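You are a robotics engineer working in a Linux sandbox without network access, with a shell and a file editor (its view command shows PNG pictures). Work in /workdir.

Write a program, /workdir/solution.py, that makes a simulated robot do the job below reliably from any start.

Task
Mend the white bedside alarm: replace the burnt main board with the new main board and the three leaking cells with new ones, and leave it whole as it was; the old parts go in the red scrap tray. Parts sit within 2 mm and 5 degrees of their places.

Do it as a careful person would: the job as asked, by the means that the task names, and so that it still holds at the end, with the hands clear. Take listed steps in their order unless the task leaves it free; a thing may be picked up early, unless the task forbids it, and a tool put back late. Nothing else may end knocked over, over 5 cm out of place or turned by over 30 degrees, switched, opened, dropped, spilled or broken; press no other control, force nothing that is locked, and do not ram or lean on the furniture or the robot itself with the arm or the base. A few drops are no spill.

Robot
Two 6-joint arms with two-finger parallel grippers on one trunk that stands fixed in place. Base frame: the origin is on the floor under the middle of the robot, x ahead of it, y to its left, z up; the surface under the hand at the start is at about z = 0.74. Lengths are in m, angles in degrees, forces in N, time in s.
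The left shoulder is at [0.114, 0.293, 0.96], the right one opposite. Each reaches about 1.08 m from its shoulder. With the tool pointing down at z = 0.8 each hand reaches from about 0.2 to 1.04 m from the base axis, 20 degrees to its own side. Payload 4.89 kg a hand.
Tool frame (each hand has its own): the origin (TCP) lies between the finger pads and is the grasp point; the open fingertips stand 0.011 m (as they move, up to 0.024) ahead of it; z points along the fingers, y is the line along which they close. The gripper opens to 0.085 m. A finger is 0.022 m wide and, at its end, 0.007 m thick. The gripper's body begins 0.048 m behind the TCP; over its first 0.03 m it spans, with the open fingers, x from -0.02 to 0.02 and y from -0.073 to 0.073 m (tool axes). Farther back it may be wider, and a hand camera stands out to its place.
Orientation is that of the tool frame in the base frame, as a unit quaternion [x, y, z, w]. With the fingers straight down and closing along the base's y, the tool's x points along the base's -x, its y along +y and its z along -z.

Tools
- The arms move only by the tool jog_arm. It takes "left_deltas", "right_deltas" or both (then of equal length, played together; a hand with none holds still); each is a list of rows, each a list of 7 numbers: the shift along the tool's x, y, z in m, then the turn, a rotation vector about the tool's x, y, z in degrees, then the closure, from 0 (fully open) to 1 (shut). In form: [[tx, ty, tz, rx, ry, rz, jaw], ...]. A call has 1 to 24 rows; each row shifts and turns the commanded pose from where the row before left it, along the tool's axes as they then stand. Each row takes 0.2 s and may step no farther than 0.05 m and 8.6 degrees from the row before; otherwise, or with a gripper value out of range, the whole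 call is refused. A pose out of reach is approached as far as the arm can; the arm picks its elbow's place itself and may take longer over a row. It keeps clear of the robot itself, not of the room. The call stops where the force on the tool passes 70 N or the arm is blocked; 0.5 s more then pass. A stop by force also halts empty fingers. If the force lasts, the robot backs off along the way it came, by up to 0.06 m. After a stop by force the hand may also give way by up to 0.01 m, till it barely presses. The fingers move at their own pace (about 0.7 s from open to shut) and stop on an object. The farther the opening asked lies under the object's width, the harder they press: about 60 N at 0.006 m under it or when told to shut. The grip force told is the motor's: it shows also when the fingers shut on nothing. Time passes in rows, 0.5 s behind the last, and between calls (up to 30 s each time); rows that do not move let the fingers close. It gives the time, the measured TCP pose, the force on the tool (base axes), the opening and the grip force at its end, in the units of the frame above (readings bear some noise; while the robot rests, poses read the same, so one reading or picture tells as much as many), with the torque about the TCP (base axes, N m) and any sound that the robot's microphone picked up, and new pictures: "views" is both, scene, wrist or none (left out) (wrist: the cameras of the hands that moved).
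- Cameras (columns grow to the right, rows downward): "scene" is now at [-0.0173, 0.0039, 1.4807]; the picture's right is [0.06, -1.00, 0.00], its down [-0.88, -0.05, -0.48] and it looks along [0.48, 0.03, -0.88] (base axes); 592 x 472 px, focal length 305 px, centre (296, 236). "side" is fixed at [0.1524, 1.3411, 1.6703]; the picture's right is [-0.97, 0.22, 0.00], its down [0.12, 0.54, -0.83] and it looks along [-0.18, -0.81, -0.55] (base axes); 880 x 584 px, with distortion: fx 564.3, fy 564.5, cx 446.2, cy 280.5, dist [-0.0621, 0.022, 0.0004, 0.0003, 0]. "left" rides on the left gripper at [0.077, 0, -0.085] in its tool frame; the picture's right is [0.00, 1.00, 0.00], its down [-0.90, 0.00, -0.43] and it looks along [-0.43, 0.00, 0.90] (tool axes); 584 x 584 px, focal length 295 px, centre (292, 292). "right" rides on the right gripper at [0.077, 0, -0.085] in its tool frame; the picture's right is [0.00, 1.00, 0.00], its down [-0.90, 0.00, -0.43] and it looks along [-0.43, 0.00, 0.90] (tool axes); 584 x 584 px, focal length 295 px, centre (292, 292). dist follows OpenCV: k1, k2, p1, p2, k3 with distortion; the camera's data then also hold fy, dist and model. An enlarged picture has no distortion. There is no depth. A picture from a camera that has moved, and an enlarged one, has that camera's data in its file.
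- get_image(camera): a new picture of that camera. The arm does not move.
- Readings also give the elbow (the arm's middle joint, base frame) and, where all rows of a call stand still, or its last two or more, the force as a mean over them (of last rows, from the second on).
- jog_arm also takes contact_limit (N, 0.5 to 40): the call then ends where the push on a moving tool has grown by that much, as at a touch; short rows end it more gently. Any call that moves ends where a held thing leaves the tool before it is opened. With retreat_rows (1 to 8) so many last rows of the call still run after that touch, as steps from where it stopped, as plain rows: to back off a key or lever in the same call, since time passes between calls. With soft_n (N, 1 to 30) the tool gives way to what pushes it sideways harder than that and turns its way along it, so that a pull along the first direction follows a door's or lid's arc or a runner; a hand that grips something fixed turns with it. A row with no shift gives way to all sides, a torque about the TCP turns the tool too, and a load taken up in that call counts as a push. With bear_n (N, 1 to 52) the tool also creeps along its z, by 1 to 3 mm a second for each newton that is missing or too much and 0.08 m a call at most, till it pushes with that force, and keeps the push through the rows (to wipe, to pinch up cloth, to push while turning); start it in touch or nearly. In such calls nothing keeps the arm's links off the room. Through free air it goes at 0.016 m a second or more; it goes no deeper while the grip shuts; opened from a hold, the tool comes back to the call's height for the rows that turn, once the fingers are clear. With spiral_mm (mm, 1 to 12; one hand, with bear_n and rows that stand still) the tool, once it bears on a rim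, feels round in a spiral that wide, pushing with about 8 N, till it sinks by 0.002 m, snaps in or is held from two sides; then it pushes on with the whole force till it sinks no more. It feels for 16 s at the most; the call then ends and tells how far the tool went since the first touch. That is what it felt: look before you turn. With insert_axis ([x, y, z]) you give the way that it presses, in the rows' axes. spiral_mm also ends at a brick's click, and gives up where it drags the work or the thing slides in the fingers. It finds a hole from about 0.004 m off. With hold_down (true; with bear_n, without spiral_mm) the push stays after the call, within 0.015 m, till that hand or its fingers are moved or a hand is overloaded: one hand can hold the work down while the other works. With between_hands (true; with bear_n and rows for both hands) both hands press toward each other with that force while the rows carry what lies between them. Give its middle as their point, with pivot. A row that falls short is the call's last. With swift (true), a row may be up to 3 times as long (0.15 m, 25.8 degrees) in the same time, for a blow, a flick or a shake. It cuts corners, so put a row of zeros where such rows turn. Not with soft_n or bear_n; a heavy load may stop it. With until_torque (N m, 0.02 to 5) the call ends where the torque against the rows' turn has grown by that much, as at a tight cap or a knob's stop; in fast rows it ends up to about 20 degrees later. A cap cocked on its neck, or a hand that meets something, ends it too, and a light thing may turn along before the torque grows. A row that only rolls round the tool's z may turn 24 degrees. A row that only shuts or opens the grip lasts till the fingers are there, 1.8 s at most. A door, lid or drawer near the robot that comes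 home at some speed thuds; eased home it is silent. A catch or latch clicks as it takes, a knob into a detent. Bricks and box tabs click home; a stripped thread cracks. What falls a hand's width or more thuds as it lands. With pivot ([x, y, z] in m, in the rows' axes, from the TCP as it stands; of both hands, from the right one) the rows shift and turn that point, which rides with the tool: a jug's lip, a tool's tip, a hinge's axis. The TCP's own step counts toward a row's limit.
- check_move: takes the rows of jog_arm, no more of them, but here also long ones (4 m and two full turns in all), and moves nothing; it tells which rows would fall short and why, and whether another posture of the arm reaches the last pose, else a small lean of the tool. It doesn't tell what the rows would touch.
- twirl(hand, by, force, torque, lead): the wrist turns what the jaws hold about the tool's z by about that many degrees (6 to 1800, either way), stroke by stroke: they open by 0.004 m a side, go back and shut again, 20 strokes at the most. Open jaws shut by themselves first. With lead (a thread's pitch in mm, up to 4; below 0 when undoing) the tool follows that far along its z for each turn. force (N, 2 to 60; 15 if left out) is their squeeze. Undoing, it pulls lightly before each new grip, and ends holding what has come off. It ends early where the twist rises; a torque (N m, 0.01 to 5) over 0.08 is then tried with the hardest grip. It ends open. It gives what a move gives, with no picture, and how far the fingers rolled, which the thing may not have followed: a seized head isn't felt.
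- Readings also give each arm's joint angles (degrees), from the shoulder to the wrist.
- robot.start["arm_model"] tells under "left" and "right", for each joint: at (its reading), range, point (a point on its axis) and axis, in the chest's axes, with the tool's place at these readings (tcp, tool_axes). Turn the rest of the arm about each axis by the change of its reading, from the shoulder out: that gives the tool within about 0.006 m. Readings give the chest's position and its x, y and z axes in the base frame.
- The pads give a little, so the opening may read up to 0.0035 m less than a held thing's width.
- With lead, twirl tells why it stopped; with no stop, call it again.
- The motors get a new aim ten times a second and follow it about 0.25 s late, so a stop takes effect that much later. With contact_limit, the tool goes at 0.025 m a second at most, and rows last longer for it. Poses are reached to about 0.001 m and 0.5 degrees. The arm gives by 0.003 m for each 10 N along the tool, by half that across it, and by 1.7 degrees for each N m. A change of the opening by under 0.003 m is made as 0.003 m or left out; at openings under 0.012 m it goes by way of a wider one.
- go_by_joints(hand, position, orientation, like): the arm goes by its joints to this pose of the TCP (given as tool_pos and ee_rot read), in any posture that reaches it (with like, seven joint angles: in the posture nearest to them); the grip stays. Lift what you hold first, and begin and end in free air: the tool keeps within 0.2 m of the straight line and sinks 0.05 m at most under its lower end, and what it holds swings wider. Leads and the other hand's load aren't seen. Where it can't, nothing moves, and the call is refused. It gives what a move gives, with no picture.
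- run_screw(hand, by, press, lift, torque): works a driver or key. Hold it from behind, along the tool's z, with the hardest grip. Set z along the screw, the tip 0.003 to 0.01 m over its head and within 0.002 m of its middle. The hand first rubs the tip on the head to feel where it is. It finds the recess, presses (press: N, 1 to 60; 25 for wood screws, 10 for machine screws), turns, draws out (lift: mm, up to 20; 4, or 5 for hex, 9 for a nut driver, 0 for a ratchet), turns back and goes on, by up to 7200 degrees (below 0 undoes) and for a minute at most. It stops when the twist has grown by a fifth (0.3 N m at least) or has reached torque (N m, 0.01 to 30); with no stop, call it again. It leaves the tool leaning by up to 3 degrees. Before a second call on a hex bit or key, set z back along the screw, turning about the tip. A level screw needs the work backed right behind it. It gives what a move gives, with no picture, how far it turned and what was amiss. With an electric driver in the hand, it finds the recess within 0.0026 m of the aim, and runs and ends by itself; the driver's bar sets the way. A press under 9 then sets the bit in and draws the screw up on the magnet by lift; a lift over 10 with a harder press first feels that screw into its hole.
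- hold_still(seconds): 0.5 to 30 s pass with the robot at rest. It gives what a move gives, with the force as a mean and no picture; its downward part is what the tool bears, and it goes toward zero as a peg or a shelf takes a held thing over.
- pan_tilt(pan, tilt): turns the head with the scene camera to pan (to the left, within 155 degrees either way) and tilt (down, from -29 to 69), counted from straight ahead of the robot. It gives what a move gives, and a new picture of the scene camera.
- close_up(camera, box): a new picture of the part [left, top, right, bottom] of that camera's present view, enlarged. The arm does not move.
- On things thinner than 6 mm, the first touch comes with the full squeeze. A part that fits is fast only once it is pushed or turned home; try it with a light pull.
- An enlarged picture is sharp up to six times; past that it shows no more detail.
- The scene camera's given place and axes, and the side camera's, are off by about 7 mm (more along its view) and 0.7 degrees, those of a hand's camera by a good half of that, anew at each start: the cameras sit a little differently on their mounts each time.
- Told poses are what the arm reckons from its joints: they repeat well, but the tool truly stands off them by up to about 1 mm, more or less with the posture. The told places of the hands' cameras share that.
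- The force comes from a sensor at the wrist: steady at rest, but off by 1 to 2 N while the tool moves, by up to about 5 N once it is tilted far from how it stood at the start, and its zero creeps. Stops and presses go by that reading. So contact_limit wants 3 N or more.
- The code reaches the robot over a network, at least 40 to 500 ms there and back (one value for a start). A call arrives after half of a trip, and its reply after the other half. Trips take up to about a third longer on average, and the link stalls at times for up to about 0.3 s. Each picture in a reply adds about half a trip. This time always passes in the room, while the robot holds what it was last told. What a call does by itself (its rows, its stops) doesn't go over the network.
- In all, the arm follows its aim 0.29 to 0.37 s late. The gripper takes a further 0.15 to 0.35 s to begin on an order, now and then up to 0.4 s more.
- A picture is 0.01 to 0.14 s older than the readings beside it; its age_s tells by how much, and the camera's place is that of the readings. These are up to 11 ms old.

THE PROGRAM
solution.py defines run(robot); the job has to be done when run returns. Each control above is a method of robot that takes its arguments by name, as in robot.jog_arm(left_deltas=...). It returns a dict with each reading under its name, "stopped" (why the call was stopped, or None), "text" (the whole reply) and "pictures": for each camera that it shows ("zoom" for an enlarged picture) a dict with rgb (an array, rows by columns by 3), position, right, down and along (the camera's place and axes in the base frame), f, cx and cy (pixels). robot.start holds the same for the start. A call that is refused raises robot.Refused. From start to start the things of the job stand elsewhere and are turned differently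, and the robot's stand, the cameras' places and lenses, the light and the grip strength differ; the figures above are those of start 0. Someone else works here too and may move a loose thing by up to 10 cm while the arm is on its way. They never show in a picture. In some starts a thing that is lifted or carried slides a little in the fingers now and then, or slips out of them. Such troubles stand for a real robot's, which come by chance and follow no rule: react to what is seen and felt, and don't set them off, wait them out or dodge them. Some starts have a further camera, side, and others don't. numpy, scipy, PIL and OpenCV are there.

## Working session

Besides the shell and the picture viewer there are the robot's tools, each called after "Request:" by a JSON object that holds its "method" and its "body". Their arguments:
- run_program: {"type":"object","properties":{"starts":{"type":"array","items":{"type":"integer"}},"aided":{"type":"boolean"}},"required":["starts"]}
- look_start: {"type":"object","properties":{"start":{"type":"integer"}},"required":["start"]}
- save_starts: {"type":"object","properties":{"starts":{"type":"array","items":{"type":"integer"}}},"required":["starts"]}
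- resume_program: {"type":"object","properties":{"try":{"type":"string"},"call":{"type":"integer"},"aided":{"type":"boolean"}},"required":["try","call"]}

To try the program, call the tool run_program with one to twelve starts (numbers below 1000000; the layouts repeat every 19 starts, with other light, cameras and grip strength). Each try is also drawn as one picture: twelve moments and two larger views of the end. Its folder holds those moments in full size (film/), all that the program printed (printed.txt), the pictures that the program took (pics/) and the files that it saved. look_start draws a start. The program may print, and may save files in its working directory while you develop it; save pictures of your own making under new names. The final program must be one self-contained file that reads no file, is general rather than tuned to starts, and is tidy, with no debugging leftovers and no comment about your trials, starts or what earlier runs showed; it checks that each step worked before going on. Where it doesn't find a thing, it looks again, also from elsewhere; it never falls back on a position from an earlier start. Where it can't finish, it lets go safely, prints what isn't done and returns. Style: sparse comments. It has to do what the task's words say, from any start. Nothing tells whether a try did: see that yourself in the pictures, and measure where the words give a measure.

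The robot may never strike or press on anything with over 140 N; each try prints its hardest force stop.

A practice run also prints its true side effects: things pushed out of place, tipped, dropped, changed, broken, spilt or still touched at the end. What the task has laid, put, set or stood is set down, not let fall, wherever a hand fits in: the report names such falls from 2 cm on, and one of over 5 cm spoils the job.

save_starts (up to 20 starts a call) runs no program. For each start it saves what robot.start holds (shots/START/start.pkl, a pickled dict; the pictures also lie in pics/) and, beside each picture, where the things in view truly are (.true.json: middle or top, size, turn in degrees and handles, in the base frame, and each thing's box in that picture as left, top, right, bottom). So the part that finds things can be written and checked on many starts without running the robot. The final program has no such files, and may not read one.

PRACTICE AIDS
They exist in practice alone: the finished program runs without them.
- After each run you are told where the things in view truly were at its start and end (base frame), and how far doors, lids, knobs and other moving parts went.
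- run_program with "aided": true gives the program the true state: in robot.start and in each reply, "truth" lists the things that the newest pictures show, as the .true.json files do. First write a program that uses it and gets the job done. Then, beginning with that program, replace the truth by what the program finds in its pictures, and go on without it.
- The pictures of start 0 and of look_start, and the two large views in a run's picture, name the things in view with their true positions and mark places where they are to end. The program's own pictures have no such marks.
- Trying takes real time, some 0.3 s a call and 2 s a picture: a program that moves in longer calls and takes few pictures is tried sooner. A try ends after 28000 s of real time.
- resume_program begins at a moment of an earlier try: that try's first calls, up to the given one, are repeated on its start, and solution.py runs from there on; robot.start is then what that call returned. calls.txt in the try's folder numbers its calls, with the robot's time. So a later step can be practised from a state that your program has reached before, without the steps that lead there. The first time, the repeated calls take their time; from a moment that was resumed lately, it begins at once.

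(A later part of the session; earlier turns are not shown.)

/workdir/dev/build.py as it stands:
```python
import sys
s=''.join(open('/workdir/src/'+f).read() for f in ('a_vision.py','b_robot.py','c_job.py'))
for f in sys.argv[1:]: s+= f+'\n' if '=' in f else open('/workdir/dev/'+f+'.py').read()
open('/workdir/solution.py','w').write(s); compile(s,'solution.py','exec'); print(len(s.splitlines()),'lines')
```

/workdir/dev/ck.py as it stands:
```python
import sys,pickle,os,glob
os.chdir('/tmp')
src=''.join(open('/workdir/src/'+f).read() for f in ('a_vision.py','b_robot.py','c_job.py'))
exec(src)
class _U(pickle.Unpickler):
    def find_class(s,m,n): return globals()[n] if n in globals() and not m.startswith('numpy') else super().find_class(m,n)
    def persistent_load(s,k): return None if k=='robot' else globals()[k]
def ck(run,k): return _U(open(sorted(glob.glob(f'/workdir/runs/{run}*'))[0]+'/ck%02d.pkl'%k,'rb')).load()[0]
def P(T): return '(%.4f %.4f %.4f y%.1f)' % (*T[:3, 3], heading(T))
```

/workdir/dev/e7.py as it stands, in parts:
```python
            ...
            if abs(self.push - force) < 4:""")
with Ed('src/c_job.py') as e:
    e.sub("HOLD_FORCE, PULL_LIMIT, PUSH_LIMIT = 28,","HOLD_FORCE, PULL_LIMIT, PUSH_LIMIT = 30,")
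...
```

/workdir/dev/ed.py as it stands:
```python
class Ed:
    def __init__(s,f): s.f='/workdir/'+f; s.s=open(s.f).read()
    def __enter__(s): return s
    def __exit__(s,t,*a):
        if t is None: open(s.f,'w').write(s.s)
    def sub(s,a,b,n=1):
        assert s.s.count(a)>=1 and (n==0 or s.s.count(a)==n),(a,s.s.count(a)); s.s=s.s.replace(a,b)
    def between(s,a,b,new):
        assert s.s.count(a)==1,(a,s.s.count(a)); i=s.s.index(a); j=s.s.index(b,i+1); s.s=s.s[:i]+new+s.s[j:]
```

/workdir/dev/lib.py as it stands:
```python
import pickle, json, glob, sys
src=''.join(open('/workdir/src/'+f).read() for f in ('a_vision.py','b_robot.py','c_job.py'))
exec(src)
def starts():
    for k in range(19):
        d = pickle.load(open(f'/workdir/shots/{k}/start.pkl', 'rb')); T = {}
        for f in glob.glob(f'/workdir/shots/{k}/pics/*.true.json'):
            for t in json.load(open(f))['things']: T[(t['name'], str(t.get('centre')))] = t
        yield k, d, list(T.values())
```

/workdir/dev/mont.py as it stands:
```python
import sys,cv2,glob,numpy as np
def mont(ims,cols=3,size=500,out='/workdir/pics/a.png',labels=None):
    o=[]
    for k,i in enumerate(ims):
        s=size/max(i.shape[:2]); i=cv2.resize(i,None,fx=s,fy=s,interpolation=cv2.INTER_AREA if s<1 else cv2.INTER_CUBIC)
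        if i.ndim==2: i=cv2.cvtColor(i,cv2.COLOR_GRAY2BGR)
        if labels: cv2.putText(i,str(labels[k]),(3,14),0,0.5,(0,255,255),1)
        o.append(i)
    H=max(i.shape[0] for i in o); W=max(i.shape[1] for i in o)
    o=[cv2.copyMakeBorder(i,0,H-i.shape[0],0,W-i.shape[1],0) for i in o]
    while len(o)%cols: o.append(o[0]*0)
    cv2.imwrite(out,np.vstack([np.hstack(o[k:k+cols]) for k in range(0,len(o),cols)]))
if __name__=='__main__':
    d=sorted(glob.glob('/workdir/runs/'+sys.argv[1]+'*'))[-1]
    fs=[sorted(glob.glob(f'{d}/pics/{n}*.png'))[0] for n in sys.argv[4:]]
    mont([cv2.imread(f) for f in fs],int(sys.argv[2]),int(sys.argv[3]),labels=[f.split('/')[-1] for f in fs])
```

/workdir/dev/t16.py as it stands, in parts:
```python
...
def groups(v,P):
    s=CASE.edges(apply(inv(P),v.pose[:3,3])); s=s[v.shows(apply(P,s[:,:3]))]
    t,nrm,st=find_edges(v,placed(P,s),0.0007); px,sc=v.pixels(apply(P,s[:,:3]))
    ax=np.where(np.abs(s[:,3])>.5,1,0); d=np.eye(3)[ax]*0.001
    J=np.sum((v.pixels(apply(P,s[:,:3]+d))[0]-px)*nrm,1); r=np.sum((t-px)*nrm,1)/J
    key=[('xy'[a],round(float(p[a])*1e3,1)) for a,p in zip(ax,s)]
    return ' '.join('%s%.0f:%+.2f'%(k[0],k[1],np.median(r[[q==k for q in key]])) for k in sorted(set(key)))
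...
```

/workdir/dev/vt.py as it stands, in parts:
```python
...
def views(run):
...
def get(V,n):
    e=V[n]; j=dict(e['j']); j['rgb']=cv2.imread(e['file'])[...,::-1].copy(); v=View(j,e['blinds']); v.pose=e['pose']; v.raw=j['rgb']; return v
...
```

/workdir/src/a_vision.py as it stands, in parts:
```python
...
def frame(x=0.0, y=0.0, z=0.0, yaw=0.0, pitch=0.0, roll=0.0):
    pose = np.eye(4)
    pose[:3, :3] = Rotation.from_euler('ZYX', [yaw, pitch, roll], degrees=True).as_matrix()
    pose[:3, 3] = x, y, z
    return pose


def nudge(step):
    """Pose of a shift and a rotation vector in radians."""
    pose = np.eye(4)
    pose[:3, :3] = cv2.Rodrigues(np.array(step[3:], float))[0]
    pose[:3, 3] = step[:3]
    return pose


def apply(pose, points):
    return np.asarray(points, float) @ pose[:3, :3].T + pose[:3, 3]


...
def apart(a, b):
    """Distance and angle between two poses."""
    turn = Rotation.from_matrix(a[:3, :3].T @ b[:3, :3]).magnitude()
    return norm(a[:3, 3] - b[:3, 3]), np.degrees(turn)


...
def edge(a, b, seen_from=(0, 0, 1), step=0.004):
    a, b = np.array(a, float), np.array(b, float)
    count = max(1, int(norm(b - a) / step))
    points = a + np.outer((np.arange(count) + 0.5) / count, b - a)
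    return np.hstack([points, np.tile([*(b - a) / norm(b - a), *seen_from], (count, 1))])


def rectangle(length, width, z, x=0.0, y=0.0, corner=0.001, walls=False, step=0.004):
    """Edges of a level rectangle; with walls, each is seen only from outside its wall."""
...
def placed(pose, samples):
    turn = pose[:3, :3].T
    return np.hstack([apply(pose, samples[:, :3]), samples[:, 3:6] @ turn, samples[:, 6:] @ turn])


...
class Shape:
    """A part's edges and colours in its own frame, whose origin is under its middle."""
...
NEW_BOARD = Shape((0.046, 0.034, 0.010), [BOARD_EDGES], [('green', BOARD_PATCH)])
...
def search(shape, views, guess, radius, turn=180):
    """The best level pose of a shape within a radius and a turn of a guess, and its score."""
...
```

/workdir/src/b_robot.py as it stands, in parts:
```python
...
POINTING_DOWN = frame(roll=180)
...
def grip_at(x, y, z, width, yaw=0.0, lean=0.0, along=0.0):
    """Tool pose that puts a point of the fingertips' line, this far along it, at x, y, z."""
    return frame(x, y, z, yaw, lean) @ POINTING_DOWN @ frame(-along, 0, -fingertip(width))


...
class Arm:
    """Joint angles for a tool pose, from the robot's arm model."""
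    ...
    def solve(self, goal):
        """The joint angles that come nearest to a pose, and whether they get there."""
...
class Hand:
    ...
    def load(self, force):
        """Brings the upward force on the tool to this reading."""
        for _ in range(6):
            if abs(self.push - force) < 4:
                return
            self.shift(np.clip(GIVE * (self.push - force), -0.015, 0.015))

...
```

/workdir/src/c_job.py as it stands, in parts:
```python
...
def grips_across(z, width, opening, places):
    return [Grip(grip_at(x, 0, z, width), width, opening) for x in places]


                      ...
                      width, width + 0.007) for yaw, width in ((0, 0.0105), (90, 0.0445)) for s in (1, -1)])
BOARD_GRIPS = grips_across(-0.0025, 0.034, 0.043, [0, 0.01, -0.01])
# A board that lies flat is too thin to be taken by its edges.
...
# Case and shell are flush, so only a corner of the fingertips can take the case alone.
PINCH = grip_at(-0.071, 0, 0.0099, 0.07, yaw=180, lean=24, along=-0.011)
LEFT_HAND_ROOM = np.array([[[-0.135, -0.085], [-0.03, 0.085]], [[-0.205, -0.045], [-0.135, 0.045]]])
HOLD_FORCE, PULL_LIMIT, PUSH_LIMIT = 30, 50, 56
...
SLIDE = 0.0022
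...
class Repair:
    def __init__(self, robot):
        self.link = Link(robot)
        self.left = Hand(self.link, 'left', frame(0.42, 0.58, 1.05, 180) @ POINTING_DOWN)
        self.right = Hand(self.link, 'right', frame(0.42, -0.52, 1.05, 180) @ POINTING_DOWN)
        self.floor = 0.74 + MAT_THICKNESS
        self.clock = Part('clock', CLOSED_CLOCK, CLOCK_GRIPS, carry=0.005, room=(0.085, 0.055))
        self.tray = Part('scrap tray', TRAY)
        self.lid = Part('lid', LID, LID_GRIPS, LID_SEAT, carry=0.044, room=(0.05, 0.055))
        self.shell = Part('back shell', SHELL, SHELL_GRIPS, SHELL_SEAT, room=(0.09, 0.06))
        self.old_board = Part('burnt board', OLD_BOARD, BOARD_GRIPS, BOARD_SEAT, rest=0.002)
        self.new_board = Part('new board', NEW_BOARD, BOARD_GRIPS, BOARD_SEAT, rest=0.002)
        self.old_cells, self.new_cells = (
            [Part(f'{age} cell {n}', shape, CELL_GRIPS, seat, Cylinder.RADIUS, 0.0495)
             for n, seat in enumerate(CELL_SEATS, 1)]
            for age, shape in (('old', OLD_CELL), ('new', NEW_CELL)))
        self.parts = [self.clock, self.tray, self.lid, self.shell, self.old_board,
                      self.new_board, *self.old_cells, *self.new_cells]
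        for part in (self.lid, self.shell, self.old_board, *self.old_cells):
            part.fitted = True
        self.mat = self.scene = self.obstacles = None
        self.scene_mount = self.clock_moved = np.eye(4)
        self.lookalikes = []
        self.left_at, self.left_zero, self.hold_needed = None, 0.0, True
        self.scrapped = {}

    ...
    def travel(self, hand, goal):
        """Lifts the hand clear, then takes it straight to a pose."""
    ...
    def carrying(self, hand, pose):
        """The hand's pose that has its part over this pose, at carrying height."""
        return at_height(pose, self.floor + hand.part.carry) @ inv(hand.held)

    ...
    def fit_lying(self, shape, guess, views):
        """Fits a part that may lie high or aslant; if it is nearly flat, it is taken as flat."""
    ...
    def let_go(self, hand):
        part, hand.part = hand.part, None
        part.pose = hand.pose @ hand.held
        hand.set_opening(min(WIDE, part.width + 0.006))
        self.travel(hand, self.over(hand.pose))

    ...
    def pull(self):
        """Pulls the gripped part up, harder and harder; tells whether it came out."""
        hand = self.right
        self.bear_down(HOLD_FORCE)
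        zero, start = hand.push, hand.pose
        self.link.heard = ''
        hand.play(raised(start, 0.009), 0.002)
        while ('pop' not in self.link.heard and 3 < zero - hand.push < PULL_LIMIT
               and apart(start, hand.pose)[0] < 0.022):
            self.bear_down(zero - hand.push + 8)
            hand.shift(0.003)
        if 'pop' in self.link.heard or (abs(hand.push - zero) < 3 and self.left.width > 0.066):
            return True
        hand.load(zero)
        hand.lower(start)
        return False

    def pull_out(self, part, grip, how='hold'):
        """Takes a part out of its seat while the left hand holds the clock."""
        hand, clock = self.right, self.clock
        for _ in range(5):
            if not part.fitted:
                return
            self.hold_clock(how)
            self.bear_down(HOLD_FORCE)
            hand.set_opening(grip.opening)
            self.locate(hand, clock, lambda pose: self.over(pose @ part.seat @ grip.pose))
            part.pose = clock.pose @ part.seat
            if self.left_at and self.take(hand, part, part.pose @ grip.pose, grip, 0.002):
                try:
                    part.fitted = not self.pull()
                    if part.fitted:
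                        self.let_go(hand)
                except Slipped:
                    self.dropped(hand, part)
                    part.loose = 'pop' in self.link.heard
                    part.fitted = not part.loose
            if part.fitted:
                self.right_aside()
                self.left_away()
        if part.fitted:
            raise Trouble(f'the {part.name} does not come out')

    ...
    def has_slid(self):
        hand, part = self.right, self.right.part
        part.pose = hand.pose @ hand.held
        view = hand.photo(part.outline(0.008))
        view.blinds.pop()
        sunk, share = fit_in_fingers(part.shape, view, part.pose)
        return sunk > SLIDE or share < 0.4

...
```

View /workdir/runs/031_start18/film.png

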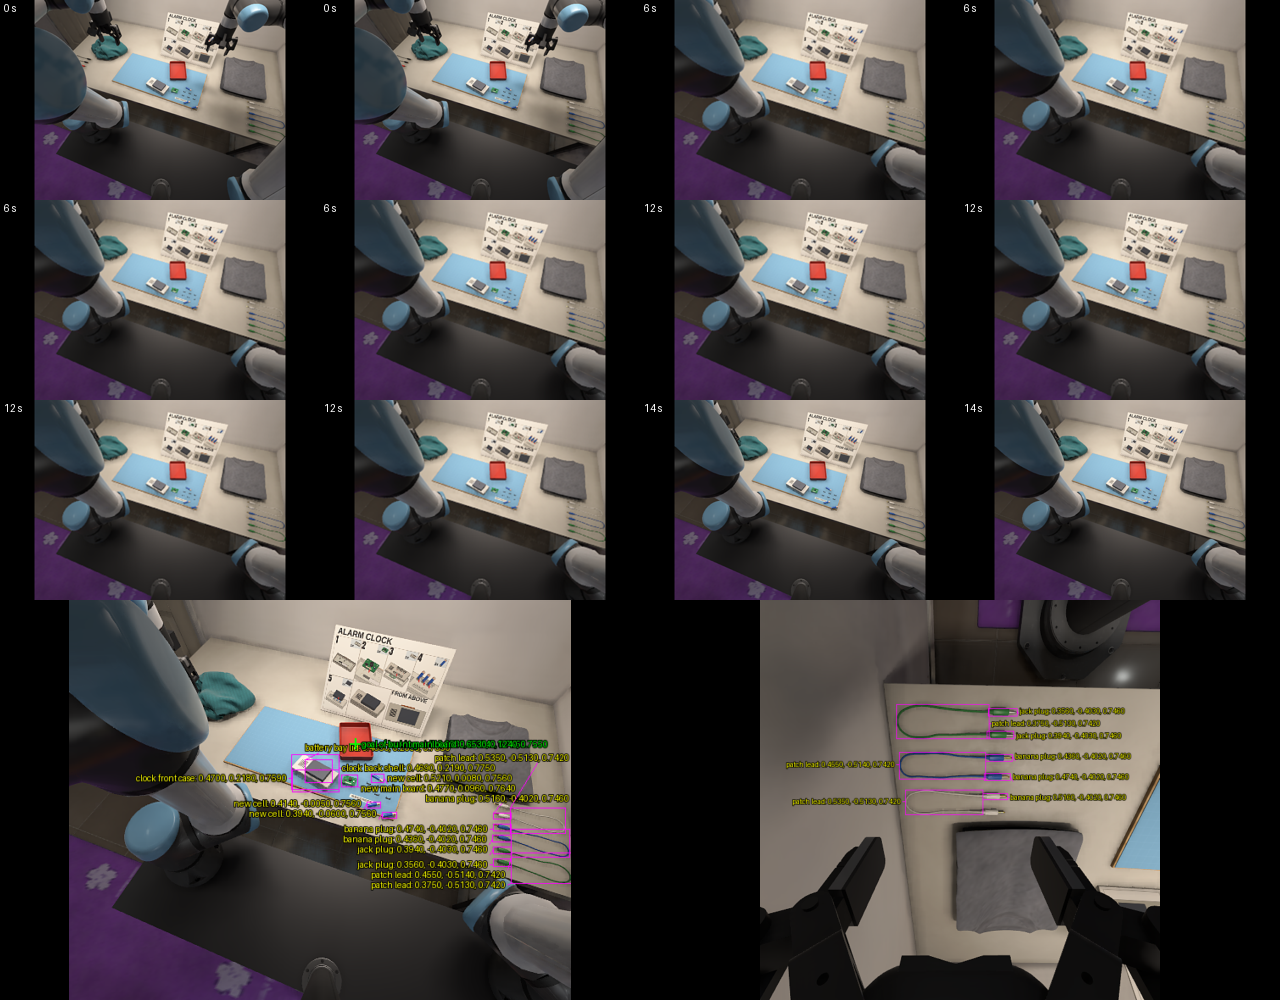

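```bash
cd /workdir && awk '$1>=182 && $1<=258' runs/031_start14/log.txt | grep -v "search\|spot" | cut -c1-170; cat > dev/t25.py <<'E'
from ck import *
S=pickle.load(open('/workdir/shots/18/start.pkl','rb')); A=Arm(S,'right'); print(S['right_tool_pos'],S['right_elbow'])
for y in (-0.52,-0.42,-0.35,-0.3):
    ang=np.radians(A.solve(frame(0.42,y,1.05,180)@POINTING_DOWN)[0]); chain=np.eye(4); pts=[]
    for point,axis,turn in zip(A.points,A.axes,ang-A.home):
        pts.append(apply(chain,point)); chain=chain@nudge([*point,*axis*turn])@nudge([*-point,0,0,0])
    print(y,np.round(pts,2).tolist())
import json
for s in range(19):
    S=pickle.load(open(f'/workdir/shots/{s}/start.pkl','rb')); print(s,S['right_tool_pos'],S['left_tool_pos'],end=' | ')
E
cd dev; python3 t25.py
```

```text
 186  376.2     fit NEW_BOARD (0.3408 0.0326 0.7606 y-90.0 p-0.2) 0.96/0.77 ~ new main board [0.34, 0.033, 0.764] -90.0 0
 186  376.2    = measure_loose (0.3408 0.0326 0.7606 y-90.1 p-0.0)
 187  380.7    = lower gap 0.0 side [-0.3  0.4] right (0.3405 0.0330 0.7818 y-90.2 p0.0) F[-0.6, -0.3, -0.5] w0.0428
 187  380.7    = settle off [-0.3  0.4  0.1] 0.34
 188  382.8    = squeeze True right (0.3402 0.0328 0.7830 y-90.2 p0.0) F[-1.0, -1.1, 3.3] w0.0320
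 189  384.2   = held_squarely True [-0.2 0.1 -1.3 y0.1]
 191  386.9    fit CASE (0.4480 0.2865 0.7509 y-97.3 p-0.0) 1.00/0.75 ~ clock front case [0.45, 0.286, 0.759] -97.0 0
 193  389.1    held sunk -2.1 0.58 at (0.4507 0.3082 0.7866 y-97.6 p-0.4) ~ new main board [0.449, 0.309, 0.791] -98.0 7
 193  389.1   = has_slid no
 196  393.2    = settle off [-0.1 -0.2 -0.6] 0.40
 197  394.7     !  stopped in row 4 (right hand): TOUCH
 197  394.7    = lower gap 3.9 side [-0.1  0.1] right (0.4506 0.3089 0.7882 y-97.2 p0.2) F[0.0, 0.4, 0.7] w0.0320
 198  395.9    = shift -3.0 z0.7868 F[-0.4, 0.1, 3.5]
 199  397.2    = shift -3.0 z0.7867 F[-1.1, -1.5, 9.7]
 200  398.5    = shift -3.0 z0.7866 F[-1.6, -2.8, 15.5]
 201  399.7    = shift -3.0 z0.7865 F[-2.3, -1.6, 20.7]
 202  401.0    = shift -3.0 z0.7863 F[-2.5, -2.0, 24.2]
 203  402.2    = shift -3.0 z0.7862 F[-3.0, -3.0, 29.5]
 204  403.5    = shift 6.9 z0.7863 F[-2.2, -1.6, 18.8]
 205  404.8    = shift 4.5 z0.7865 F[1.2, 1.6, 9.6]
 206  406.1    = shift 2.4 z0.7865 F[-0.5, 1.7, 5.8]
 207  407.3    = shift 1.5 z0.7865 F[-0.5, 1.4, 3.8]
 208  408.6    = shift 1.0 z0.7875 F[-0.7, 0.5, 2.6]
 208  408.6   = press_home False off [0.5 0.5 3.2]
 208  408.6   = held_squarely True [-0.2 0.1 -1.3 y0.1]
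 210  410.0    fit CASE (0.4476 0.2877 0.7509 y-97.0 p-0.0) 1.00/0.48 ~ clock front case [0.449, 0.287, 0.759] -97.0 0
 211  410.0    held sunk -0.2 0.71 at (0.4510 0.3089 0.7859 y-97.1 p0.3) ~ new main board [0.45, 0.309, 0.791] -97.0 7
 211  410.0   = has_slid no
 212  412.6    = settle off [-0.1 -0.3 -0.6] 0.36
 213  414.1     !  stopped in row 5 (right hand): TOUCH
 213  414.1    = lower gap 3.9 side [-0.2  0.1] right (0.4500 0.3100 0.7882 y-97.2 p0.2) F[0.3, 0.1, 0.8] w0.0320
 214  415.3    = shift -3.0 z0.7875 F[-0.5, -1.0, 4.4]
 215  416.6    = shift -3.0 z0.7864 F[-1.0, -2.0, 9.2]
 216  417.8    = shift -3.0 z0.7864 F[-1.9, -3.0, 14.6]
 217  419.1    = shift -3.0 z0.7863 F[-2.2, -1.6, 19.6]
 218  420.4    = shift -3.0 z0.7862 F[-2.8, -2.8, 25.2]
 219  421.6    = shift -3.0 z0.7862 F[-3.2, -3.5, 28.8]
 220  422.9    = shift -3.0 z0.7860 F[-3.8, -4.6, 34.4]
 221  424.2    = shift 8.1 z0.7862 F[-0.2, 0.6, 21.4]
 222  425.4    = shift 5.1 z0.7864 F[1.3, 2.9, 12.2]
 223  426.7    = shift 2.9 z0.7864 F[1.5, 1.6, 6.7]
 224  427.9    = shift 1.7 z0.7864 F[0.0, 1.2, 3.4]
 225  429.2    = shift 0.9 z0.7870 F[0.0, 1.9, 2.5]
 225  429.2   = press_home False off [0.3 0.6 2.7]
 225  429.2   > transfer right new board
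 225  429.2    = free_place (0.4150 0.1692 0.7529 y-97.0 p0.0)
 228  437.1     !  stopped in row 11 (right hand): TOUCH
 228  437.1    = lower gap 12.2 side [ 0.3 -0. ] right (0.4153 0.1694 0.7755 y-97.2 p0.2) F[-0.1, 0.3, 0.1] w0.0320
 231  441.5   > pick_up right new board
 236  446.2     fit NEW_BOARD (0.4149 0.1690 0.7518 y-97.1 p0.1) 1.00/0.79 ~ new main board [0.415, 0.169, 0.756] -97.0 0
 236  446.2    = measure_loose (0.4149 0.1692 0.7513 y-97.1 p-0.0)
 239  453.6    = lower gap 0.0 side [-0.6  0.3] right (0.4164 0.1702 0.7805 y-97.2 p0.1) F[-0.2, -0.2, 0.0] w0.0188
 241  456.1    = settle off [0.5 0.4 0.4] 0.16
 242  457.6    = squeeze True right (0.4175 0.1703 0.7815 y-96.6 p0.2) F[-0.4, 0.1, 0.1] w0.0120
 243  459.2   = held_squarely True [-1.4 -2.0 -9.1 y-0.5]
 245  461.1    fit CASE (0.4473 0.2887 0.7509 y-96.6 p-0.0) 1.00/0.60 ~ clock front case [0.449, 0.289, 0.759] -97.0 0
 246  461.1    held sunk 0.2 0.87 at (0.4507 0.3095 0.7864 y-97.1 p0.0) ~ new main board [0.451, 0.309, 0.791] -97.0 0
 246  461.1   = has_slid no
 247  463.7    = settle off [-0.2  0.2 -0.1] 0.01
 248  465.3     !  stopped in row 5 (right hand): TOUCH
 248  465.3    = lower gap 1.5 side [-0.1 -0.2] right (0.4518 0.3122 0.7936 y-96.2 p0.1) F[0.1, -0.1, -0.6] w0.0120
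 249  466.5    = shift -3.0 z0.7935 F[-0.5, -1.0, 4.9]
 250  467.8    = shift -3.0 z0.7933 F[-1.2, -2.8, 10.6]
 251  469.1     ! ['heard: snap'] 
 251  469.1    = shift -3.0 z0.7924 F[-2.1, -3.3, 14.7]
 252  470.3    = shift 3.5 z0.7924 F[-1.2, -1.8, 9.0]
 253  471.6    = shift 2.2 z0.7925 F[-0.4, -0.6, 3.3]
 253  471.6   = press_home True off [0.  0.7 0.4]
 256  476.2  STEP 8 fit the back shell
 256  476.2  > put_in back shell 50
 256  476.2   > pick_up right back shell
[0.6221, -0.0746, 1.0143] [0.2131, -0.3571, 1.351]
-0.52 [[0.06, -0.42, 0.96], [0.14, -0.31, 0.96], [-0.05, -0.33, 1.36], [0.26, -0.56, 1.29], [0.34, -0.46, 1.29], [0.42, -0.52, 1.19]]
-0.42 [[0.06, -0.42, 0.96], [0.11, -0.29, 0.96], [-0.08, -0.36, 1.36], [0.28, -0.5, 1.29], [0.33, -0.38, 1.29], [0.42, -0.42, 1.19]]
-0.35 [[0.06, -0.42, 0.96], [0.08, -0.28, 0.96], [-0.08, -0.39, 1.36], [0.3, -0.46, 1.29], [0.32, -0.33, 1.29], [0.42, -0.35, 1.19]]
-0.3 [[0.06, -0.42, 0.96], [0.07, -0.28, 0.96], [-0.07, -0.41, 1.36], [0.32, -0.42, 1.29], [0.32, -0.3, 1.29], [0.42, -0.3, 1.19]]
0 [0.5606, 0.0002, 1.0545] [0.5269, 0.4721, 1.0915] | 1 [0.6418, -0.0797, 0.9946] [0.6494, 0.4677, 1.0062] | 2 [0.5488, -0.1132, 1.0921] [0.5978, 0.5338, 1.0857] | 3 [0.5352, -0.1666, 1.0553] [0.6822, 0.384, 1.0824] | 4 [0.5513, -0.1008, 1.092] [0.5562, 0.3112, 1.0562] | 5 [0.5513, -0.1026, 1.0165] [0.4337, 0.4055, 1.0941] | 6 [0.6171, -0.2346, 1.0644] [0.6606, 0.3031, 1.0141] | 7 [0.5595, -0.0385, 1.0365] [0.5565, 0.4407, 1.0373] | 8 [0.5507, -0.1059, 1.0281] [0.5684, 0.3828, 1.0111] | 9 [0.6151, -0.2186, 1.0271] [0.6143, 0.1818, 1.0628] | 10 [0.5478, -0.1188, 1.0882] [0.6776, 0.4259, 0.9917] | 11 [0.6062, -0.102, 1.0613] [0.6054, 0.4997, 1.0728] | 12 [0.56, -0.0186, 1.0123] [0.5064, 0.4302, 1.0309] | 13 [0.6248, -0.1157, 1.0586] [0.4606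, 0.3746, 1.0187] | 14 [0.5603, -0.02, 1.0221] [0.5415, 0.5834, 1.0545] | 15 [0.6121, -0.1466, 1.028] [0.505, 0.3263, 0.9886] | 16 [0.5581, -0.0529, 1.0108] [0.5074, 0.5352, 0.9946] | 17 [0.5534, -0.0894, 1.0758] [0.613, 0.4616, 1.077] | 18 [0.6221, -0.0746, 1.0143] [0.4489, 0.4639, 1.072] | 
```

```bash
cd /workdir/dev && cat > t26.py <<'E'
from vt import *
import re, ck
top=[rectangle(0.046, 0.034, 0.0016, corner=0.002, step=0.0025),rectangle(0.022, 0.004, 0.004, y=-0.013, step=0.003)]
wall=[rectangle(0.046, 0.034, 0, corner=0.002, walls=True)]
ring=[placed(frame(0.002,0.002,0.0105) @ frame(yaw=yaw), edge((0.006, -0.001, 0), (0.006, 0.001, 0))) for yaw in range(0, 360, 20)]
M={'top':top,'top+ring':top+ring,'all':top+wall+ring}
r=ck.ck('031_start14',7)
for d in sorted(glob.glob('/workdir/runs/0[23][169]_start*')):
    run=d.split('/')[-1]
    if not glob.glob(d+'/log.txt'): continue
    L=open(d+'/log.txt').read()
    m=re.search(r'search NEW_BOARD r 0.018 \((\S+) (\S+) (\S+) y(\S+) .*\n.*\n *(\d+) .* fit NEW_BOARD.*\[(\S+), (\S+), (\S+)\]',L)
    if not m: continue
    V=views(run); n=int(m[5]); ks=sorted(V); vs=[get(V,q) for q in (ks[ks.index(n)-1],n)]; G=frame(*map(float,m.groups()[:4])); out=[]
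    for k,e in M.items():
        S=ck.Shape((0.046,0.034,0.01),e,()); p,s=r.fit_lying(S,G,vs); f=r.fit_lying(S,G@frame(yaw=180),vs)[1]
        out.append('%s x%.1f y%.1f z%.1f %.2f/%.2f'%(k,(p[0,3]-float(m[6]))*1e3,(p[1,3]-float(m[7]))*1e3,(p[2,3]-0.759)*1e3,s,f))
    print(run,' | '.join(out))
E
python3 t26.py
```

```text
026_start12 top x-0.1 y-1.1 z0.2 1.00/0.84 | top+ring x-0.1 y-1.2 z0.2 1.00/0.75 | all x-0.1 y-1.2 z0.2 1.00/0.77
026_start15 top x0.5 y-0.5 z1.1 1.00/0.84 | top+ring x0.5 y-0.5 z0.9 1.00/0.76 | all x0.6 y-0.5 z0.9 1.00/0.77
026_start7 top x0.1 y0.4 z0.6 1.00/0.84 | top+ring x0.1 y0.4 z0.5 1.00/0.75 | all x0.1 y0.4 z0.5 1.00/0.77
026_start8 top x0.1 y-0.9 z0.8 1.00/0.84 | top+ring x0.1 y-0.9 z0.8 1.00/0.76 | all x0.1 y-0.9 z0.7 0.99/0.79
029_start11 top x1.5 y-0.3 z1.2 1.00/0.87 | top+ring x1.5 y-0.3 z1.1 1.00/0.79 | all x1.5 y-0.3 z1.0 0.99/0.82
029_start5 top x-0.5 y-1.0 z0.1 1.00/0.88 | top+ring x-0.5 y-1.0 z0.1 1.00/0.81 | all x-0.5 y-1.0 z0.1 1.00/0.82
029_start6 top x-0.5 y-0.1 z0.5 1.00/0.86 | top+ring x-0.5 y-0.2 z0.5 1.00/0.79 | all x-0.5 y-0.2 z0.4 1.00/0.81
029_start9 top x-0.8 y1.1 z0.2 1.00/0.86 | top+ring x-0.8 y1.1 z0.1 1.00/0.79 | all x-0.8 y1.2 z0.1 0.99/0.81
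031_start10 top x0.7 y-0.3 z-0.1 1.00/0.84 | top+ring x0.7 y-0.3 z-0.1 1.00/0.76 | all x0.7 y-0.4 z-0.0 1.00/0.78
031_start13 top x0.4 y-0.4 z-0.2 1.00/0.88 | top+ring x0.4 y-0.4 z-0.2 1.00/0.79 | all x0.4 y-0.4 z-0.2 1.00/0.81
031_start14 top x0.8 y-0.4 z1.7 1.00/0.88 | top+ring x0.8 y-0.4 z1.6 1.00/0.78 | all x0.8 y-0.4 z1.6 0.96/0.78
031_start16 top x0.2 y-0.5 z-0.0 1.00/0.90 | top+ring x0.2 y-0.5 z-0.0 1.00/0.80 | all x0.2 y-0.4 z-0.0 0.99/0.83
```

```bash
cd /workdir && cat > dev/e8.py <<'E'
from ed import Ed
with Ed('src/c_job.py') as e:
    e.sub("frame(0.42, -0.52, 1.05, 180)","frame(0.42, -0.33, 1.05, 180)")
    e.sub("PINCH = grip_at(-0.071,","PINCH = grip_at(-0.0715,")
    e.sub("BOARD_GRIPS = grips_across(-0.0025,","BOARD_GRIPS = grips_across(-0.0035,")
    e.sub("return sunk > SLIDE or share < 0.4","return sunk > SLIDE or share < 0.4 or hand.width < part.width - 0.0015")
    e.sub("""        while ('pop' not in self.link.heard and 3 < zero - hand.push < PULL_LIMIT
               and apart(start, hand.pose)[0] < 0.022):
""","""        while 3 < zero - hand.push < PULL_LIMIT and apart(start, hand.pose)[0] < 0.022:
""")
    e.sub("""                    if part.fitted:
                        self.let_go(hand)
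                except Slipped:""","""                    if part.fitted:
                        self.let_go(hand)
                    else:
                        self.travel(hand, self.carrying(hand, hand.pose @ hand.held))
                except Slipped:""")
E
cd dev && python3 e8.py && cd .. && python3 dev/build.py hook; grep -h "= pull" runs/031_start1[0346]/log.txt | cut -c1-210 | sed -n '1,12p'
```

```text
1599 lines
  55  123.5   = pull True left (0.5375 0.2076 0.7715 y-121.7 p-61.1) F[-0.8, 0.0, 29.5] w0.0700 | right (0.4950 0.1380 0.8098 y-122.0 p-0.2) F[-0.1, -0.1, -0.5] w0.0553
  83  185.4   = pull True left (0.5378 0.2084 0.7716 y-122.1 p-60.5) F[-0.2, -0.1, 28.8] w0.0700 | right (0.4818 0.1158 0.8129 y148.2 p-0.3) F[0.1, 0.4, -2.0] w0.0104
  99  214.0   = pull True left (0.5391 0.2088 0.7715 y-121.9 p-60.8) F[-0.9, 0.1, 29.7] w0.0700 | right (0.4949 0.1368 0.8133 y148.1 p-0.3) F[0.0, 0.7, -1.6] w0.0104
 118  248.1   = pull True left (0.5408 0.2094 0.7714 y-121.6 p-61.1) F[-1.0, -1.5, 30.1] w0.0700 | right (0.5090 0.1567 0.8126 y148.3 p-0.2) F[0.1, 0.6, -1.9] w0.0104
 149  309.7   = pull True left (0.5535 0.2277 0.7706 y58.8 p24.1) F[-3.3, -2.5, 34.2] w0.0700 | right (0.5377 0.2013 0.8019 y-121.5 p27.0) F[-0.3, 1.5, -3.4] w0.0700
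 180  377.0   = pull True left (0.5431 0.2117 0.7690 y-120.8 p-60.4) F[-1.6, 3.4, 30.1] w0.0700 | right (0.5170 0.1671 0.7948 y-121.8 p12.0) F[-0.2, 0.9, -2.0] w0.0340
  58  127.7   = pull True left (0.5024 0.2126 0.7701 y-68.2 p-60.8) F[-1.1, 1.3, 25.9] w0.0701 | right (0.5321 0.1368 0.8097 y-67.7 p-0.1) F[-0.2, 0.8, -1.0] w0.0552
  85  189.8   = pull True left (0.5029 0.2122 0.7703 y-68.2 p-61.1) F[0.3, -2.6, 27.9] w0.0701 | right (0.5428 0.1113 0.8124 y-157.5 p0.0) F[0.2, 0.0, -0.1] w0.0103
 102  225.2   = pull True left (0.5032 0.2128 0.7696 y-68.5 p-62.1) F[0.7, 0.1, 31.4] w0.0701 | right (0.5347 0.1336 0.8118 y-157.9 p0.2) F[-0.2, 0.1, -0.4] w0.0103
 118  258.8   = pull True left (0.5031 0.2135 0.7693 y-68.4 p-62.4) F[1.2, -0.8, 29.3] w0.0701 | right (0.5252 0.1568 0.8119 y-157.8 p0.2) F[-0.1, 0.2, -0.4] w0.0103
 146  320.8   = pull True left (0.4972 0.2315 0.7701 y111.8 p24.0) F[-4.1, -2.1, 30.8] w0.0701 | right (0.5072 0.2044 0.7964 y-67.9 p27.3) F[0.8, -0.1, 1.0] w0.0701
 178  388.1   = pull True left (0.5018 0.2157 0.7680 y-67.5 p-60.7) F[0.8, 6.5, 29.5] w0.0701 | right (0.5221 0.1658 0.7911 y-67.8 p12.1) F[0.1, 0.3, 0.1] w0.0340
```

```bash
cd /workdir && cat > dev/e9.py <<'E'
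from ed import Ed
with Ed('src/c_job.py') as e:
    e.sub("""                    part.loose = 'pop' in self.link.heard
                    part.fitted = not part.loose
""","""                    part.fitted = part.fitted and 'pop' not in self.link.heard
                    part.loose = not part.fitted
""")
E
cd dev && python3 e9.py && cd .. && python3 dev/build.py hook
```

```text
1599 lines
```

Request:
{"method": "run_program", "body": {"starts": [18,35,19,21,23,27], "aided": true}}

```text
start 18: the program ran to its end; ended at 708 s after 396 calls; force stops 0; side effects: none; picture: runs/032_start18/film.png
truly, at the start (base frame, m): clock front case middle [0.47, 0.218, 0.759], turned -106.0 degrees; new main board middle [0.477, 0.096, 0.764], turned -93.0 degrees; clock back shell middle [0.469, 0.219, 0.775], turned -106.0 degrees; new cell middle [0.521, 0.008, 0.756], turned 162.0 degrees; new cell middle [0.414, -0.005, 0.756], turned -147.0 degrees; new cell middle [0.394, -0.06, 0.756], turned -149.0 degrees; battery bay lid middle [0.465, 0.205, 0.785], turned -106.0 degrees; red scrap tray top [0.653, 0.124, 0.755], turned -162.0 degrees; scrap tray middle [0.653, 0.124, 0.764], turned -162.0 degrees; leaflet middle [0.877, 0.097, 0.873], turned -93.0 degrees; folded grey t-shirt middle [0.764, -0.341, 0.769], turned -89.0 degrees; folded grey t-shirt middle [0.781, -0.336, 0.749], turned -91.0 degrees; project board middle [0.56, 0.232, 0.75], turned -93.0 degrees; banana plug middle [0.554, -0.402, 0.746], turned 0.0 degrees; banana plug middle [0.516, -0.402, 0.746], turned 0.0 degrees
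truly, at the end (base frame, m): clock front case middle [0.465, 0.308, 0.759], turned -105.0 degrees; new main board middle [0.469, 0.33, 0.767], turned -105.0 degrees; clock back shell middle [0.464, 0.308, 0.775], turned -105.0 degrees; new cell middle [0.466, 0.318, 0.784], turned -105.0 degrees; new cell middle [0.46, 0.295, 0.784], turned -105.0 degrees; new cell middle [0.454, 0.272, 0.784], turned -105.0 degrees; battery bay lid middle [0.46, 0.295, 0.785], turned -105.0 degrees; burnt main board middle [0.608, 0.11, 0.76], turned -72.0 degrees; leaking cell middle [0.654, 0.125, 0.76], turned 19.0 degrees; leaking cell middle [0.693, 0.139, 0.76], turned -159.0 degrees; leaking cell middle [0.705, 0.142, 0.76], turned 18.0 degrees; red scrap tray top [0.654, 0.124, 0.755], turned -162.0 degrees; jack plug middle [0.394, -0.403, 0.746], turned 0.0 degrees; banana plug middle [0.436, -0.402, 0.746], turned 0.0 degrees; banana plug middle [0.474, -0.402, 0.746], turned 0.0 degrees; jack plug middle [0.356, -0.403, 0.746], turned 0.0 degrees
mended
calls 396 t 707.8

start 35: the program ran to its end; ended at 840 s after 382 calls; force stops 2, the hardest at 83 N; side effects: none; picture: runs/032_start35/film.png
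truly, at the start (base frame, m): clock front case middle [0.429, 0.196, 0.759], turned -60.0 degrees; new main board middle [0.39, 0.033, 0.764], turned -90.0 degrees; clock back shell middle [0.427, 0.195, 0.775], turned -60.0 degrees; new cell middle [0.3, -0.118, 0.754], turned 81.0 degrees; new cell middle [0.334, -0.053, 0.756], turned -164.0 degrees; new cell middle [0.41, -0.147, 0.756], turned -140.0 degrees; battery bay lid middle [0.434, 0.183, 0.785], turned -60.0 degrees; red scrap tray top [0.54, -0.032, 0.755], turned -90.0 degrees; scrap tray middle [0.54, -0.032, 0.764], turned -90.0 degrees; project board middle [0.465, 0.173, 0.75], turned -90.0 degrees; leaflet middle [0.848, 0.131, 0.873], turned -76.0 degrees; teal t-shirt middle [0.644, 0.687, 0.776], its own corners (two of the hem, then the upper outer ends) [[0.589, 0.642, 0.741], [0.626, 0.758, 0.741], [0.567, 0.687, 0.744], [0.668, 0.607, 0.741]], the middle of its top edge [0.603, 0.607, 0.762], 14% lying open
truly, at the end (base frame, m): clock front case middle [0.433, 0.2, 0.759], turned -56.0 degrees; new main board middle [0.419, 0.218, 0.767], turned -56.0 degrees; clock back shell middle [0.431, 0.199, 0.775], turned -56.0 degrees; new cell middle [0.452, 0.168, 0.784], turned -56.0 degrees; new cell middle [0.425, 0.208, 0.784], turned -56.0 degrees; battery bay lid middle [0.439, 0.188, 0.785], turned -56.0 degrees; burnt main board middle [0.541, -0.08, 0.76], turned -1.0 degrees; leaking cell middle [0.54, -0.032, 0.76], turned 90.0 degrees; leaking cell middle [0.541, -0.002, 0.76], turned 90.0 degrees; leaking cell middle [0.542, 0.027, 0.76], turned 89.0 degrees; red scrap tray top [0.54, -0.032, 0.755], turned -90.0 degrees; banana plug middle [0.424, -0.452, 0.746], turned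 0.0 degrees; banana plug middle [0.386, -0.452, 0.746], turned 0.0 degrees; banana plug middle [0.466, -0.452, 0.746], turned 0.0 degrees; jack plug middle [0.344, -0.453, 0.746], turned 0.0 degrees; banana plug middle [0.504, -0.452, 0.746], turned 0.0 degrees
mended
calls 382 t 840.3

start 19: the program ran to its end; ended at 704 s after 343 calls; force stops 0; side effects: none; picture: runs/032_start19/film.png
truly, at the start (base frame, m): clock front case middle [0.393, 0.173, 0.759], turned -79.0 degrees; new main board middle [0.34, 0.033, 0.764], turned -90.0 degrees; clock back shell middle [0.391, 0.173, 0.775], turned -79.0 degrees; new cell middle [0.391, 0.005, 0.756], turned -144.0 degrees; new cell middle [0.265, -0.076, 0.756], turned 31.0 degrees; new cell middle [0.348, -0.213, 0.745], turned 40.0 degrees; battery bay lid middle [0.394, 0.159, 0.785], turned -79.0 degrees; red scrap tray top [0.49, -0.032, 0.755], turned -90.0 degrees; scrap tray middle [0.49, -0.032, 0.764], turned -90.0 degrees; teal t-shirt middle [0.594, 0.687, 0.776], its own corners (two of the hem, then the upper outer ends) [[0.539, 0.642, 0.741], [0.576, 0.758, 0.741], [0.517, 0.687, 0.744], [0.618, 0.607, 0.741]], the middle of its top edge [0.553, 0.607, 0.762], 14% lying open; leaflet middle [0.765, 0.066, 0.873], turned -82.0 degrees; project board middle [0.415, 0.173, 0.75], turned -90.0 degrees; banana plug middle [0.454, 0.798, 0.746], turned 180.0 degrees
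truly, at the end (base frame, m): clock front case middle [0.391, 0.178, 0.759], turned -78.0 degrees; new main board middle [0.384, 0.2, 0.767], turned -78.0 degrees; clock back shell middle [0.389, 0.178, 0.775], turned -78.0 degrees; new cell middle [0.387, 0.188, 0.784], turned -78.0 degrees; new cell middle [0.392, 0.164, 0.784], turned -78.0 degrees; new cell middle [0.397, 0.141, 0.785], turned -78.0 degrees; battery bay lid middle [0.392, 0.164, 0.785], turned -78.0 degrees; burnt main board middle [0.492, -0.079, 0.76], turned 0.0 degrees; leaking cell middle [0.489, -0.032, 0.76], turned 90.0 degrees; leaking cell middle [0.491, 0.011, 0.76], turned 83.0 degrees; leaking cell middle [0.491, 0.023, 0.76], turned 88.0 degrees; red scrap tray top [0.49, -0.032, 0.755], turned -90.0 degrees; banana plug middle [0.416, -0.452, 0.746], turned 0.0 degrees; banana plug middle [0.454, -0.452, 0.746], turned 0.0 degrees; banana plug middle [0.374, -0.452, 0.746], turned 0.0 degrees; banana plug middle [0.336, -0.452, 0.746], turned 0.0 degrees
mended
calls 343 t 704.2

start 21: the program ran to its end; ended at 715 s after 389 calls; force stops 0; side effects: none; picture: runs/032_start21/film.png
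truly, at the start (base frame, m): clock front case middle [0.382, 0.146, 0.759], turned -57.0 degrees; new main board middle [0.34, -0.067, 0.764], turned -90.0 degrees; clock back shell middle [0.38, 0.145, 0.775], turned -57.0 degrees; new cell middle [0.463, 0.031, 0.756], turned -76.0 degrees; new cell middle [0.425, -0.019, 0.756], turned -77.0 degrees; new cell middle [0.309, -0.308, 0.745], turned -134.0 degrees; battery bay lid middle [0.388, 0.133, 0.785], turned -57.0 degrees; red scrap tray top [0.49, -0.132, 0.755], turned -90.0 degrees; teal t-shirt middle [0.594, 0.587, 0.776], its own corners (two of the hem, then the upper outer ends) [[0.539, 0.542, 0.741], [0.576, 0.658, 0.741], [0.517, 0.587, 0.744], [0.618, 0.507, 0.741]], the middle of its top edge [0.553, 0.507, 0.762], 14% lying open; scrap tray middle [0.49, -0.132, 0.764], turned -90.0 degrees; banana plug middle [0.454, 0.698, 0.746], turned 180.0 degrees; leaflet middle [0.798, -0.024, 0.873], turned -89.0 degrees; banana plug middle [0.416, 0.698, 0.746], turned 180.0 degrees; banana plug middle [0.374, 0.698, 0.746], turned 180.0 degrees; project board middle [0.415, 0.073, 0.75], turned -90.0 degrees; patch lead middle [0.435, 0.81, 0.742]
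truly, at the end (base frame, m): clock front case middle [0.386, 0.15, 0.759], turned -56.0 degrees; new main board middle [0.372, 0.168, 0.767], turned -56.0 degrees; clock back shell middle [0.385, 0.15, 0.775], turned -57.0 degrees; new cell middle [0.405, 0.118, 0.784], turned -56.0 degrees; new cell middle [0.392, 0.138, 0.784], turned -56.0 degrees; new cell middle [0.379, 0.158, 0.784], turned -56.0 degrees; battery bay lid middle [0.392, 0.138, 0.785], turned -57.0 degrees; burnt main board middle [0.489, -0.177, 0.76], turned -2.0 degrees; leaking cell middle [0.491, -0.131, 0.76], turned 90.0 degrees; leaking cell middle [0.491, -0.103, 0.76], turned 90.0 degrees; leaking cell middle [0.493, -0.07, 0.76], turned 87.0 degrees; red scrap tray top [0.49, -0.132, 0.755], turned -90.0 degrees; teal t-shirt middle [0.594, 0.587, 0.776], its own corners (two of the hem, then the upper outer ends) [[0.539, 0.542, 0.741], [0.576, 0.658, 0.741], [0.517, 0.587, 0.744], [0.618, 0.507, 0.741]], the middle of its top edge [0.553, 0.507, 0.762], 14% lying open; banana plug middle [0.416, 0.698, 0.746], turned 180.0 degrees; banana plug middle [0.454, 0.698, 0.746], turned 180.0 degrees; banana plug middle [0.374, 0.698, 0.746], turned 180.0 degrees
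mended
calls 389 t 714.5

start 23: the program ran to its end; ended at 799 s after 377 calls; force stops 0; side effects: none; picture: runs/032_start23/film.png
truly, at the start (base frame, m): clock front case middle [0.345, 0.077, 0.759], turned -79.0 degrees; new main board middle [0.349, -0.05, 0.764], turned -94.0 degrees; clock back shell middle [0.344, 0.076, 0.775], turned -79.0 degrees; new cell middle [0.397, -0.066, 0.756], turned 131.0 degrees; new cell middle [0.475, -0.128, 0.756], turned 59.0 degrees; new cell middle [0.269, -0.182, 0.756], turned 153.0 degrees; battery bay lid middle [0.346, 0.063, 0.785], turned -79.0 degrees; red scrap tray top [0.513, 0.047, 0.755], turned -24.0 degrees; scrap tray middle [0.513, 0.047, 0.764], turned -24.0 degrees; leaflet middle [0.772, 0.231, 0.873], turned -99.0 degrees; project board middle [0.433, 0.084, 0.75], turned -94.0 degrees; teal t-shirt middle [0.594, 0.637, 0.776], its own corners (two of the hem, then the upper outer ends) [[0.539, 0.592, 0.741], [0.576, 0.708, 0.741], [0.517, 0.637, 0.744], [0.618, 0.557, 0.741]], the middle of its top edge [0.553, 0.557, 0.762], 14% lying open; folded grey t-shirt middle [0.664, -0.441, 0.769], turned -89.0 degrees; folded grey t-shirt middle [0.681, -0.436, 0.749], turned -91.0 degrees
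truly, at the end (base frame, m): clock front case middle [0.345, 0.078, 0.759], turned -101.0 degrees; new main board middle [0.347, 0.1, 0.767], turned -100.0 degrees; clock back shell middle [0.343, 0.078, 0.775], turned -101.0 degrees; new cell middle [0.345, 0.088, 0.784], turned -101.0 degrees; new cell middle [0.34, 0.065, 0.785], turned -101.0 degrees; new cell middle [0.336, 0.041, 0.784], turned -101.0 degrees; battery bay lid middle [0.34, 0.065, 0.785], turned -101.0 degrees; burnt main board middle [0.553, 0.026, 0.76], turned -115.0 degrees; leaking cell middle [0.508, 0.05, 0.76], turned -24.0 degrees; leaking cell middle [0.484, 0.059, 0.76], turned -23.0 degrees; leaking cell middle [0.459, 0.071, 0.76], turned -23.0 degrees; red scrap tray top [0.513, 0.047, 0.755], turned -24.0 degrees; teal t-shirt middle [0.594, 0.637, 0.776], its own corners (two of the hem, then the upper outer ends) [[0.539, 0.592, 0.741], [0.576, 0.708, 0.741], [0.517, 0.637, 0.744], [0.618, 0.557, 0.741]], the middle of its top edge [0.553, 0.557, 0.762], 14% lying open; banana plug middle [0.416, 0.748, 0.746], turned 180.0 degrees; banana plug middle [0.454, 0.748, 0.746], turned 180.0 degrees; banana plug middle [0.416, -0.502, 0.746], turned 0.0 degrees
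mended
calls 377 t 798.9

start 27: the program ran to its end; ended at 751 s after 362 calls; force stops 0; side effects: none; picture: runs/032_start27/film.png
truly, at the start (base frame, m): clock front case middle [0.414, 0.115, 0.759], turned -67.0 degrees; new main board middle [0.39, -0.067, 0.764], turned -90.0 degrees; clock back shell middle [0.412, 0.114, 0.775], turned -67.0 degrees; new cell middle [0.525, 0.053, 0.756], turned -104.0 degrees; new cell middle [0.529, -0.018, 0.756], turned -97.0 degrees; new cell middle [0.365, -0.291, 0.745], turned -80.0 degrees; battery bay lid middle [0.418, 0.101, 0.785], turned -67.0 degrees; red scrap tray top [0.54, -0.132, 0.755], turned -90.0 degrees; scrap tray middle [0.54, -0.132, 0.764], turned -90.0 degrees; leaflet middle [0.796, -0.017, 0.873], turned -106.0 degrees; teal t-shirt middle [0.644, 0.587, 0.776], its own corners (two of the hem, then the upper outer ends) [[0.589, 0.542, 0.741], [0.626, 0.658, 0.741], [0.567, 0.587, 0.744], [0.668, 0.507, 0.741]], the middle of its top edge [0.603, 0.507, 0.762], 14% lying open; project board middle [0.465, 0.073, 0.75], turned -90.0 degrees
truly, at the end (base frame, m): clock front case middle [0.425, 0.12, 0.759], turned -65.0 degrees; new main board middle [0.414, 0.139, 0.767], turned -65.0 degrees; clock back shell middle [0.423, 0.119, 0.775], turned -65.0 degrees; new cell middle [0.439, 0.084, 0.785], turned -65.0 degrees; new cell middle [0.429, 0.106, 0.784], turned -66.0 degrees; new cell middle [0.419, 0.128, 0.784], turned -65.0 degrees; battery bay lid middle [0.429, 0.106, 0.785], turned -66.0 degrees; burnt main board middle [0.542, -0.084, 0.76], turned 0.0 degrees; leaking cell middle [0.539, -0.133, 0.76], turned 90.0 degrees; leaking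 cell middle [0.541, -0.165, 0.76], turned 91.0 degrees; leaking cell middle [0.541, -0.187, 0.76], turned 90.0 degrees; red scrap tray top [0.54, -0.131, 0.755], turned -90.0 degrees; banana plug middle [0.424, 0.698, 0.746], turned 180.0 degrees; banana plug middle [0.386, 0.698, 0.746], turned -180.0 degrees; banana plug middle [0.466, 0.698, 0.746], turned 180.0 degrees; banana plug middle [0.344, 0.698, 0.746], turned 180.0 degrees
mended
calls 362 t 751.4
```

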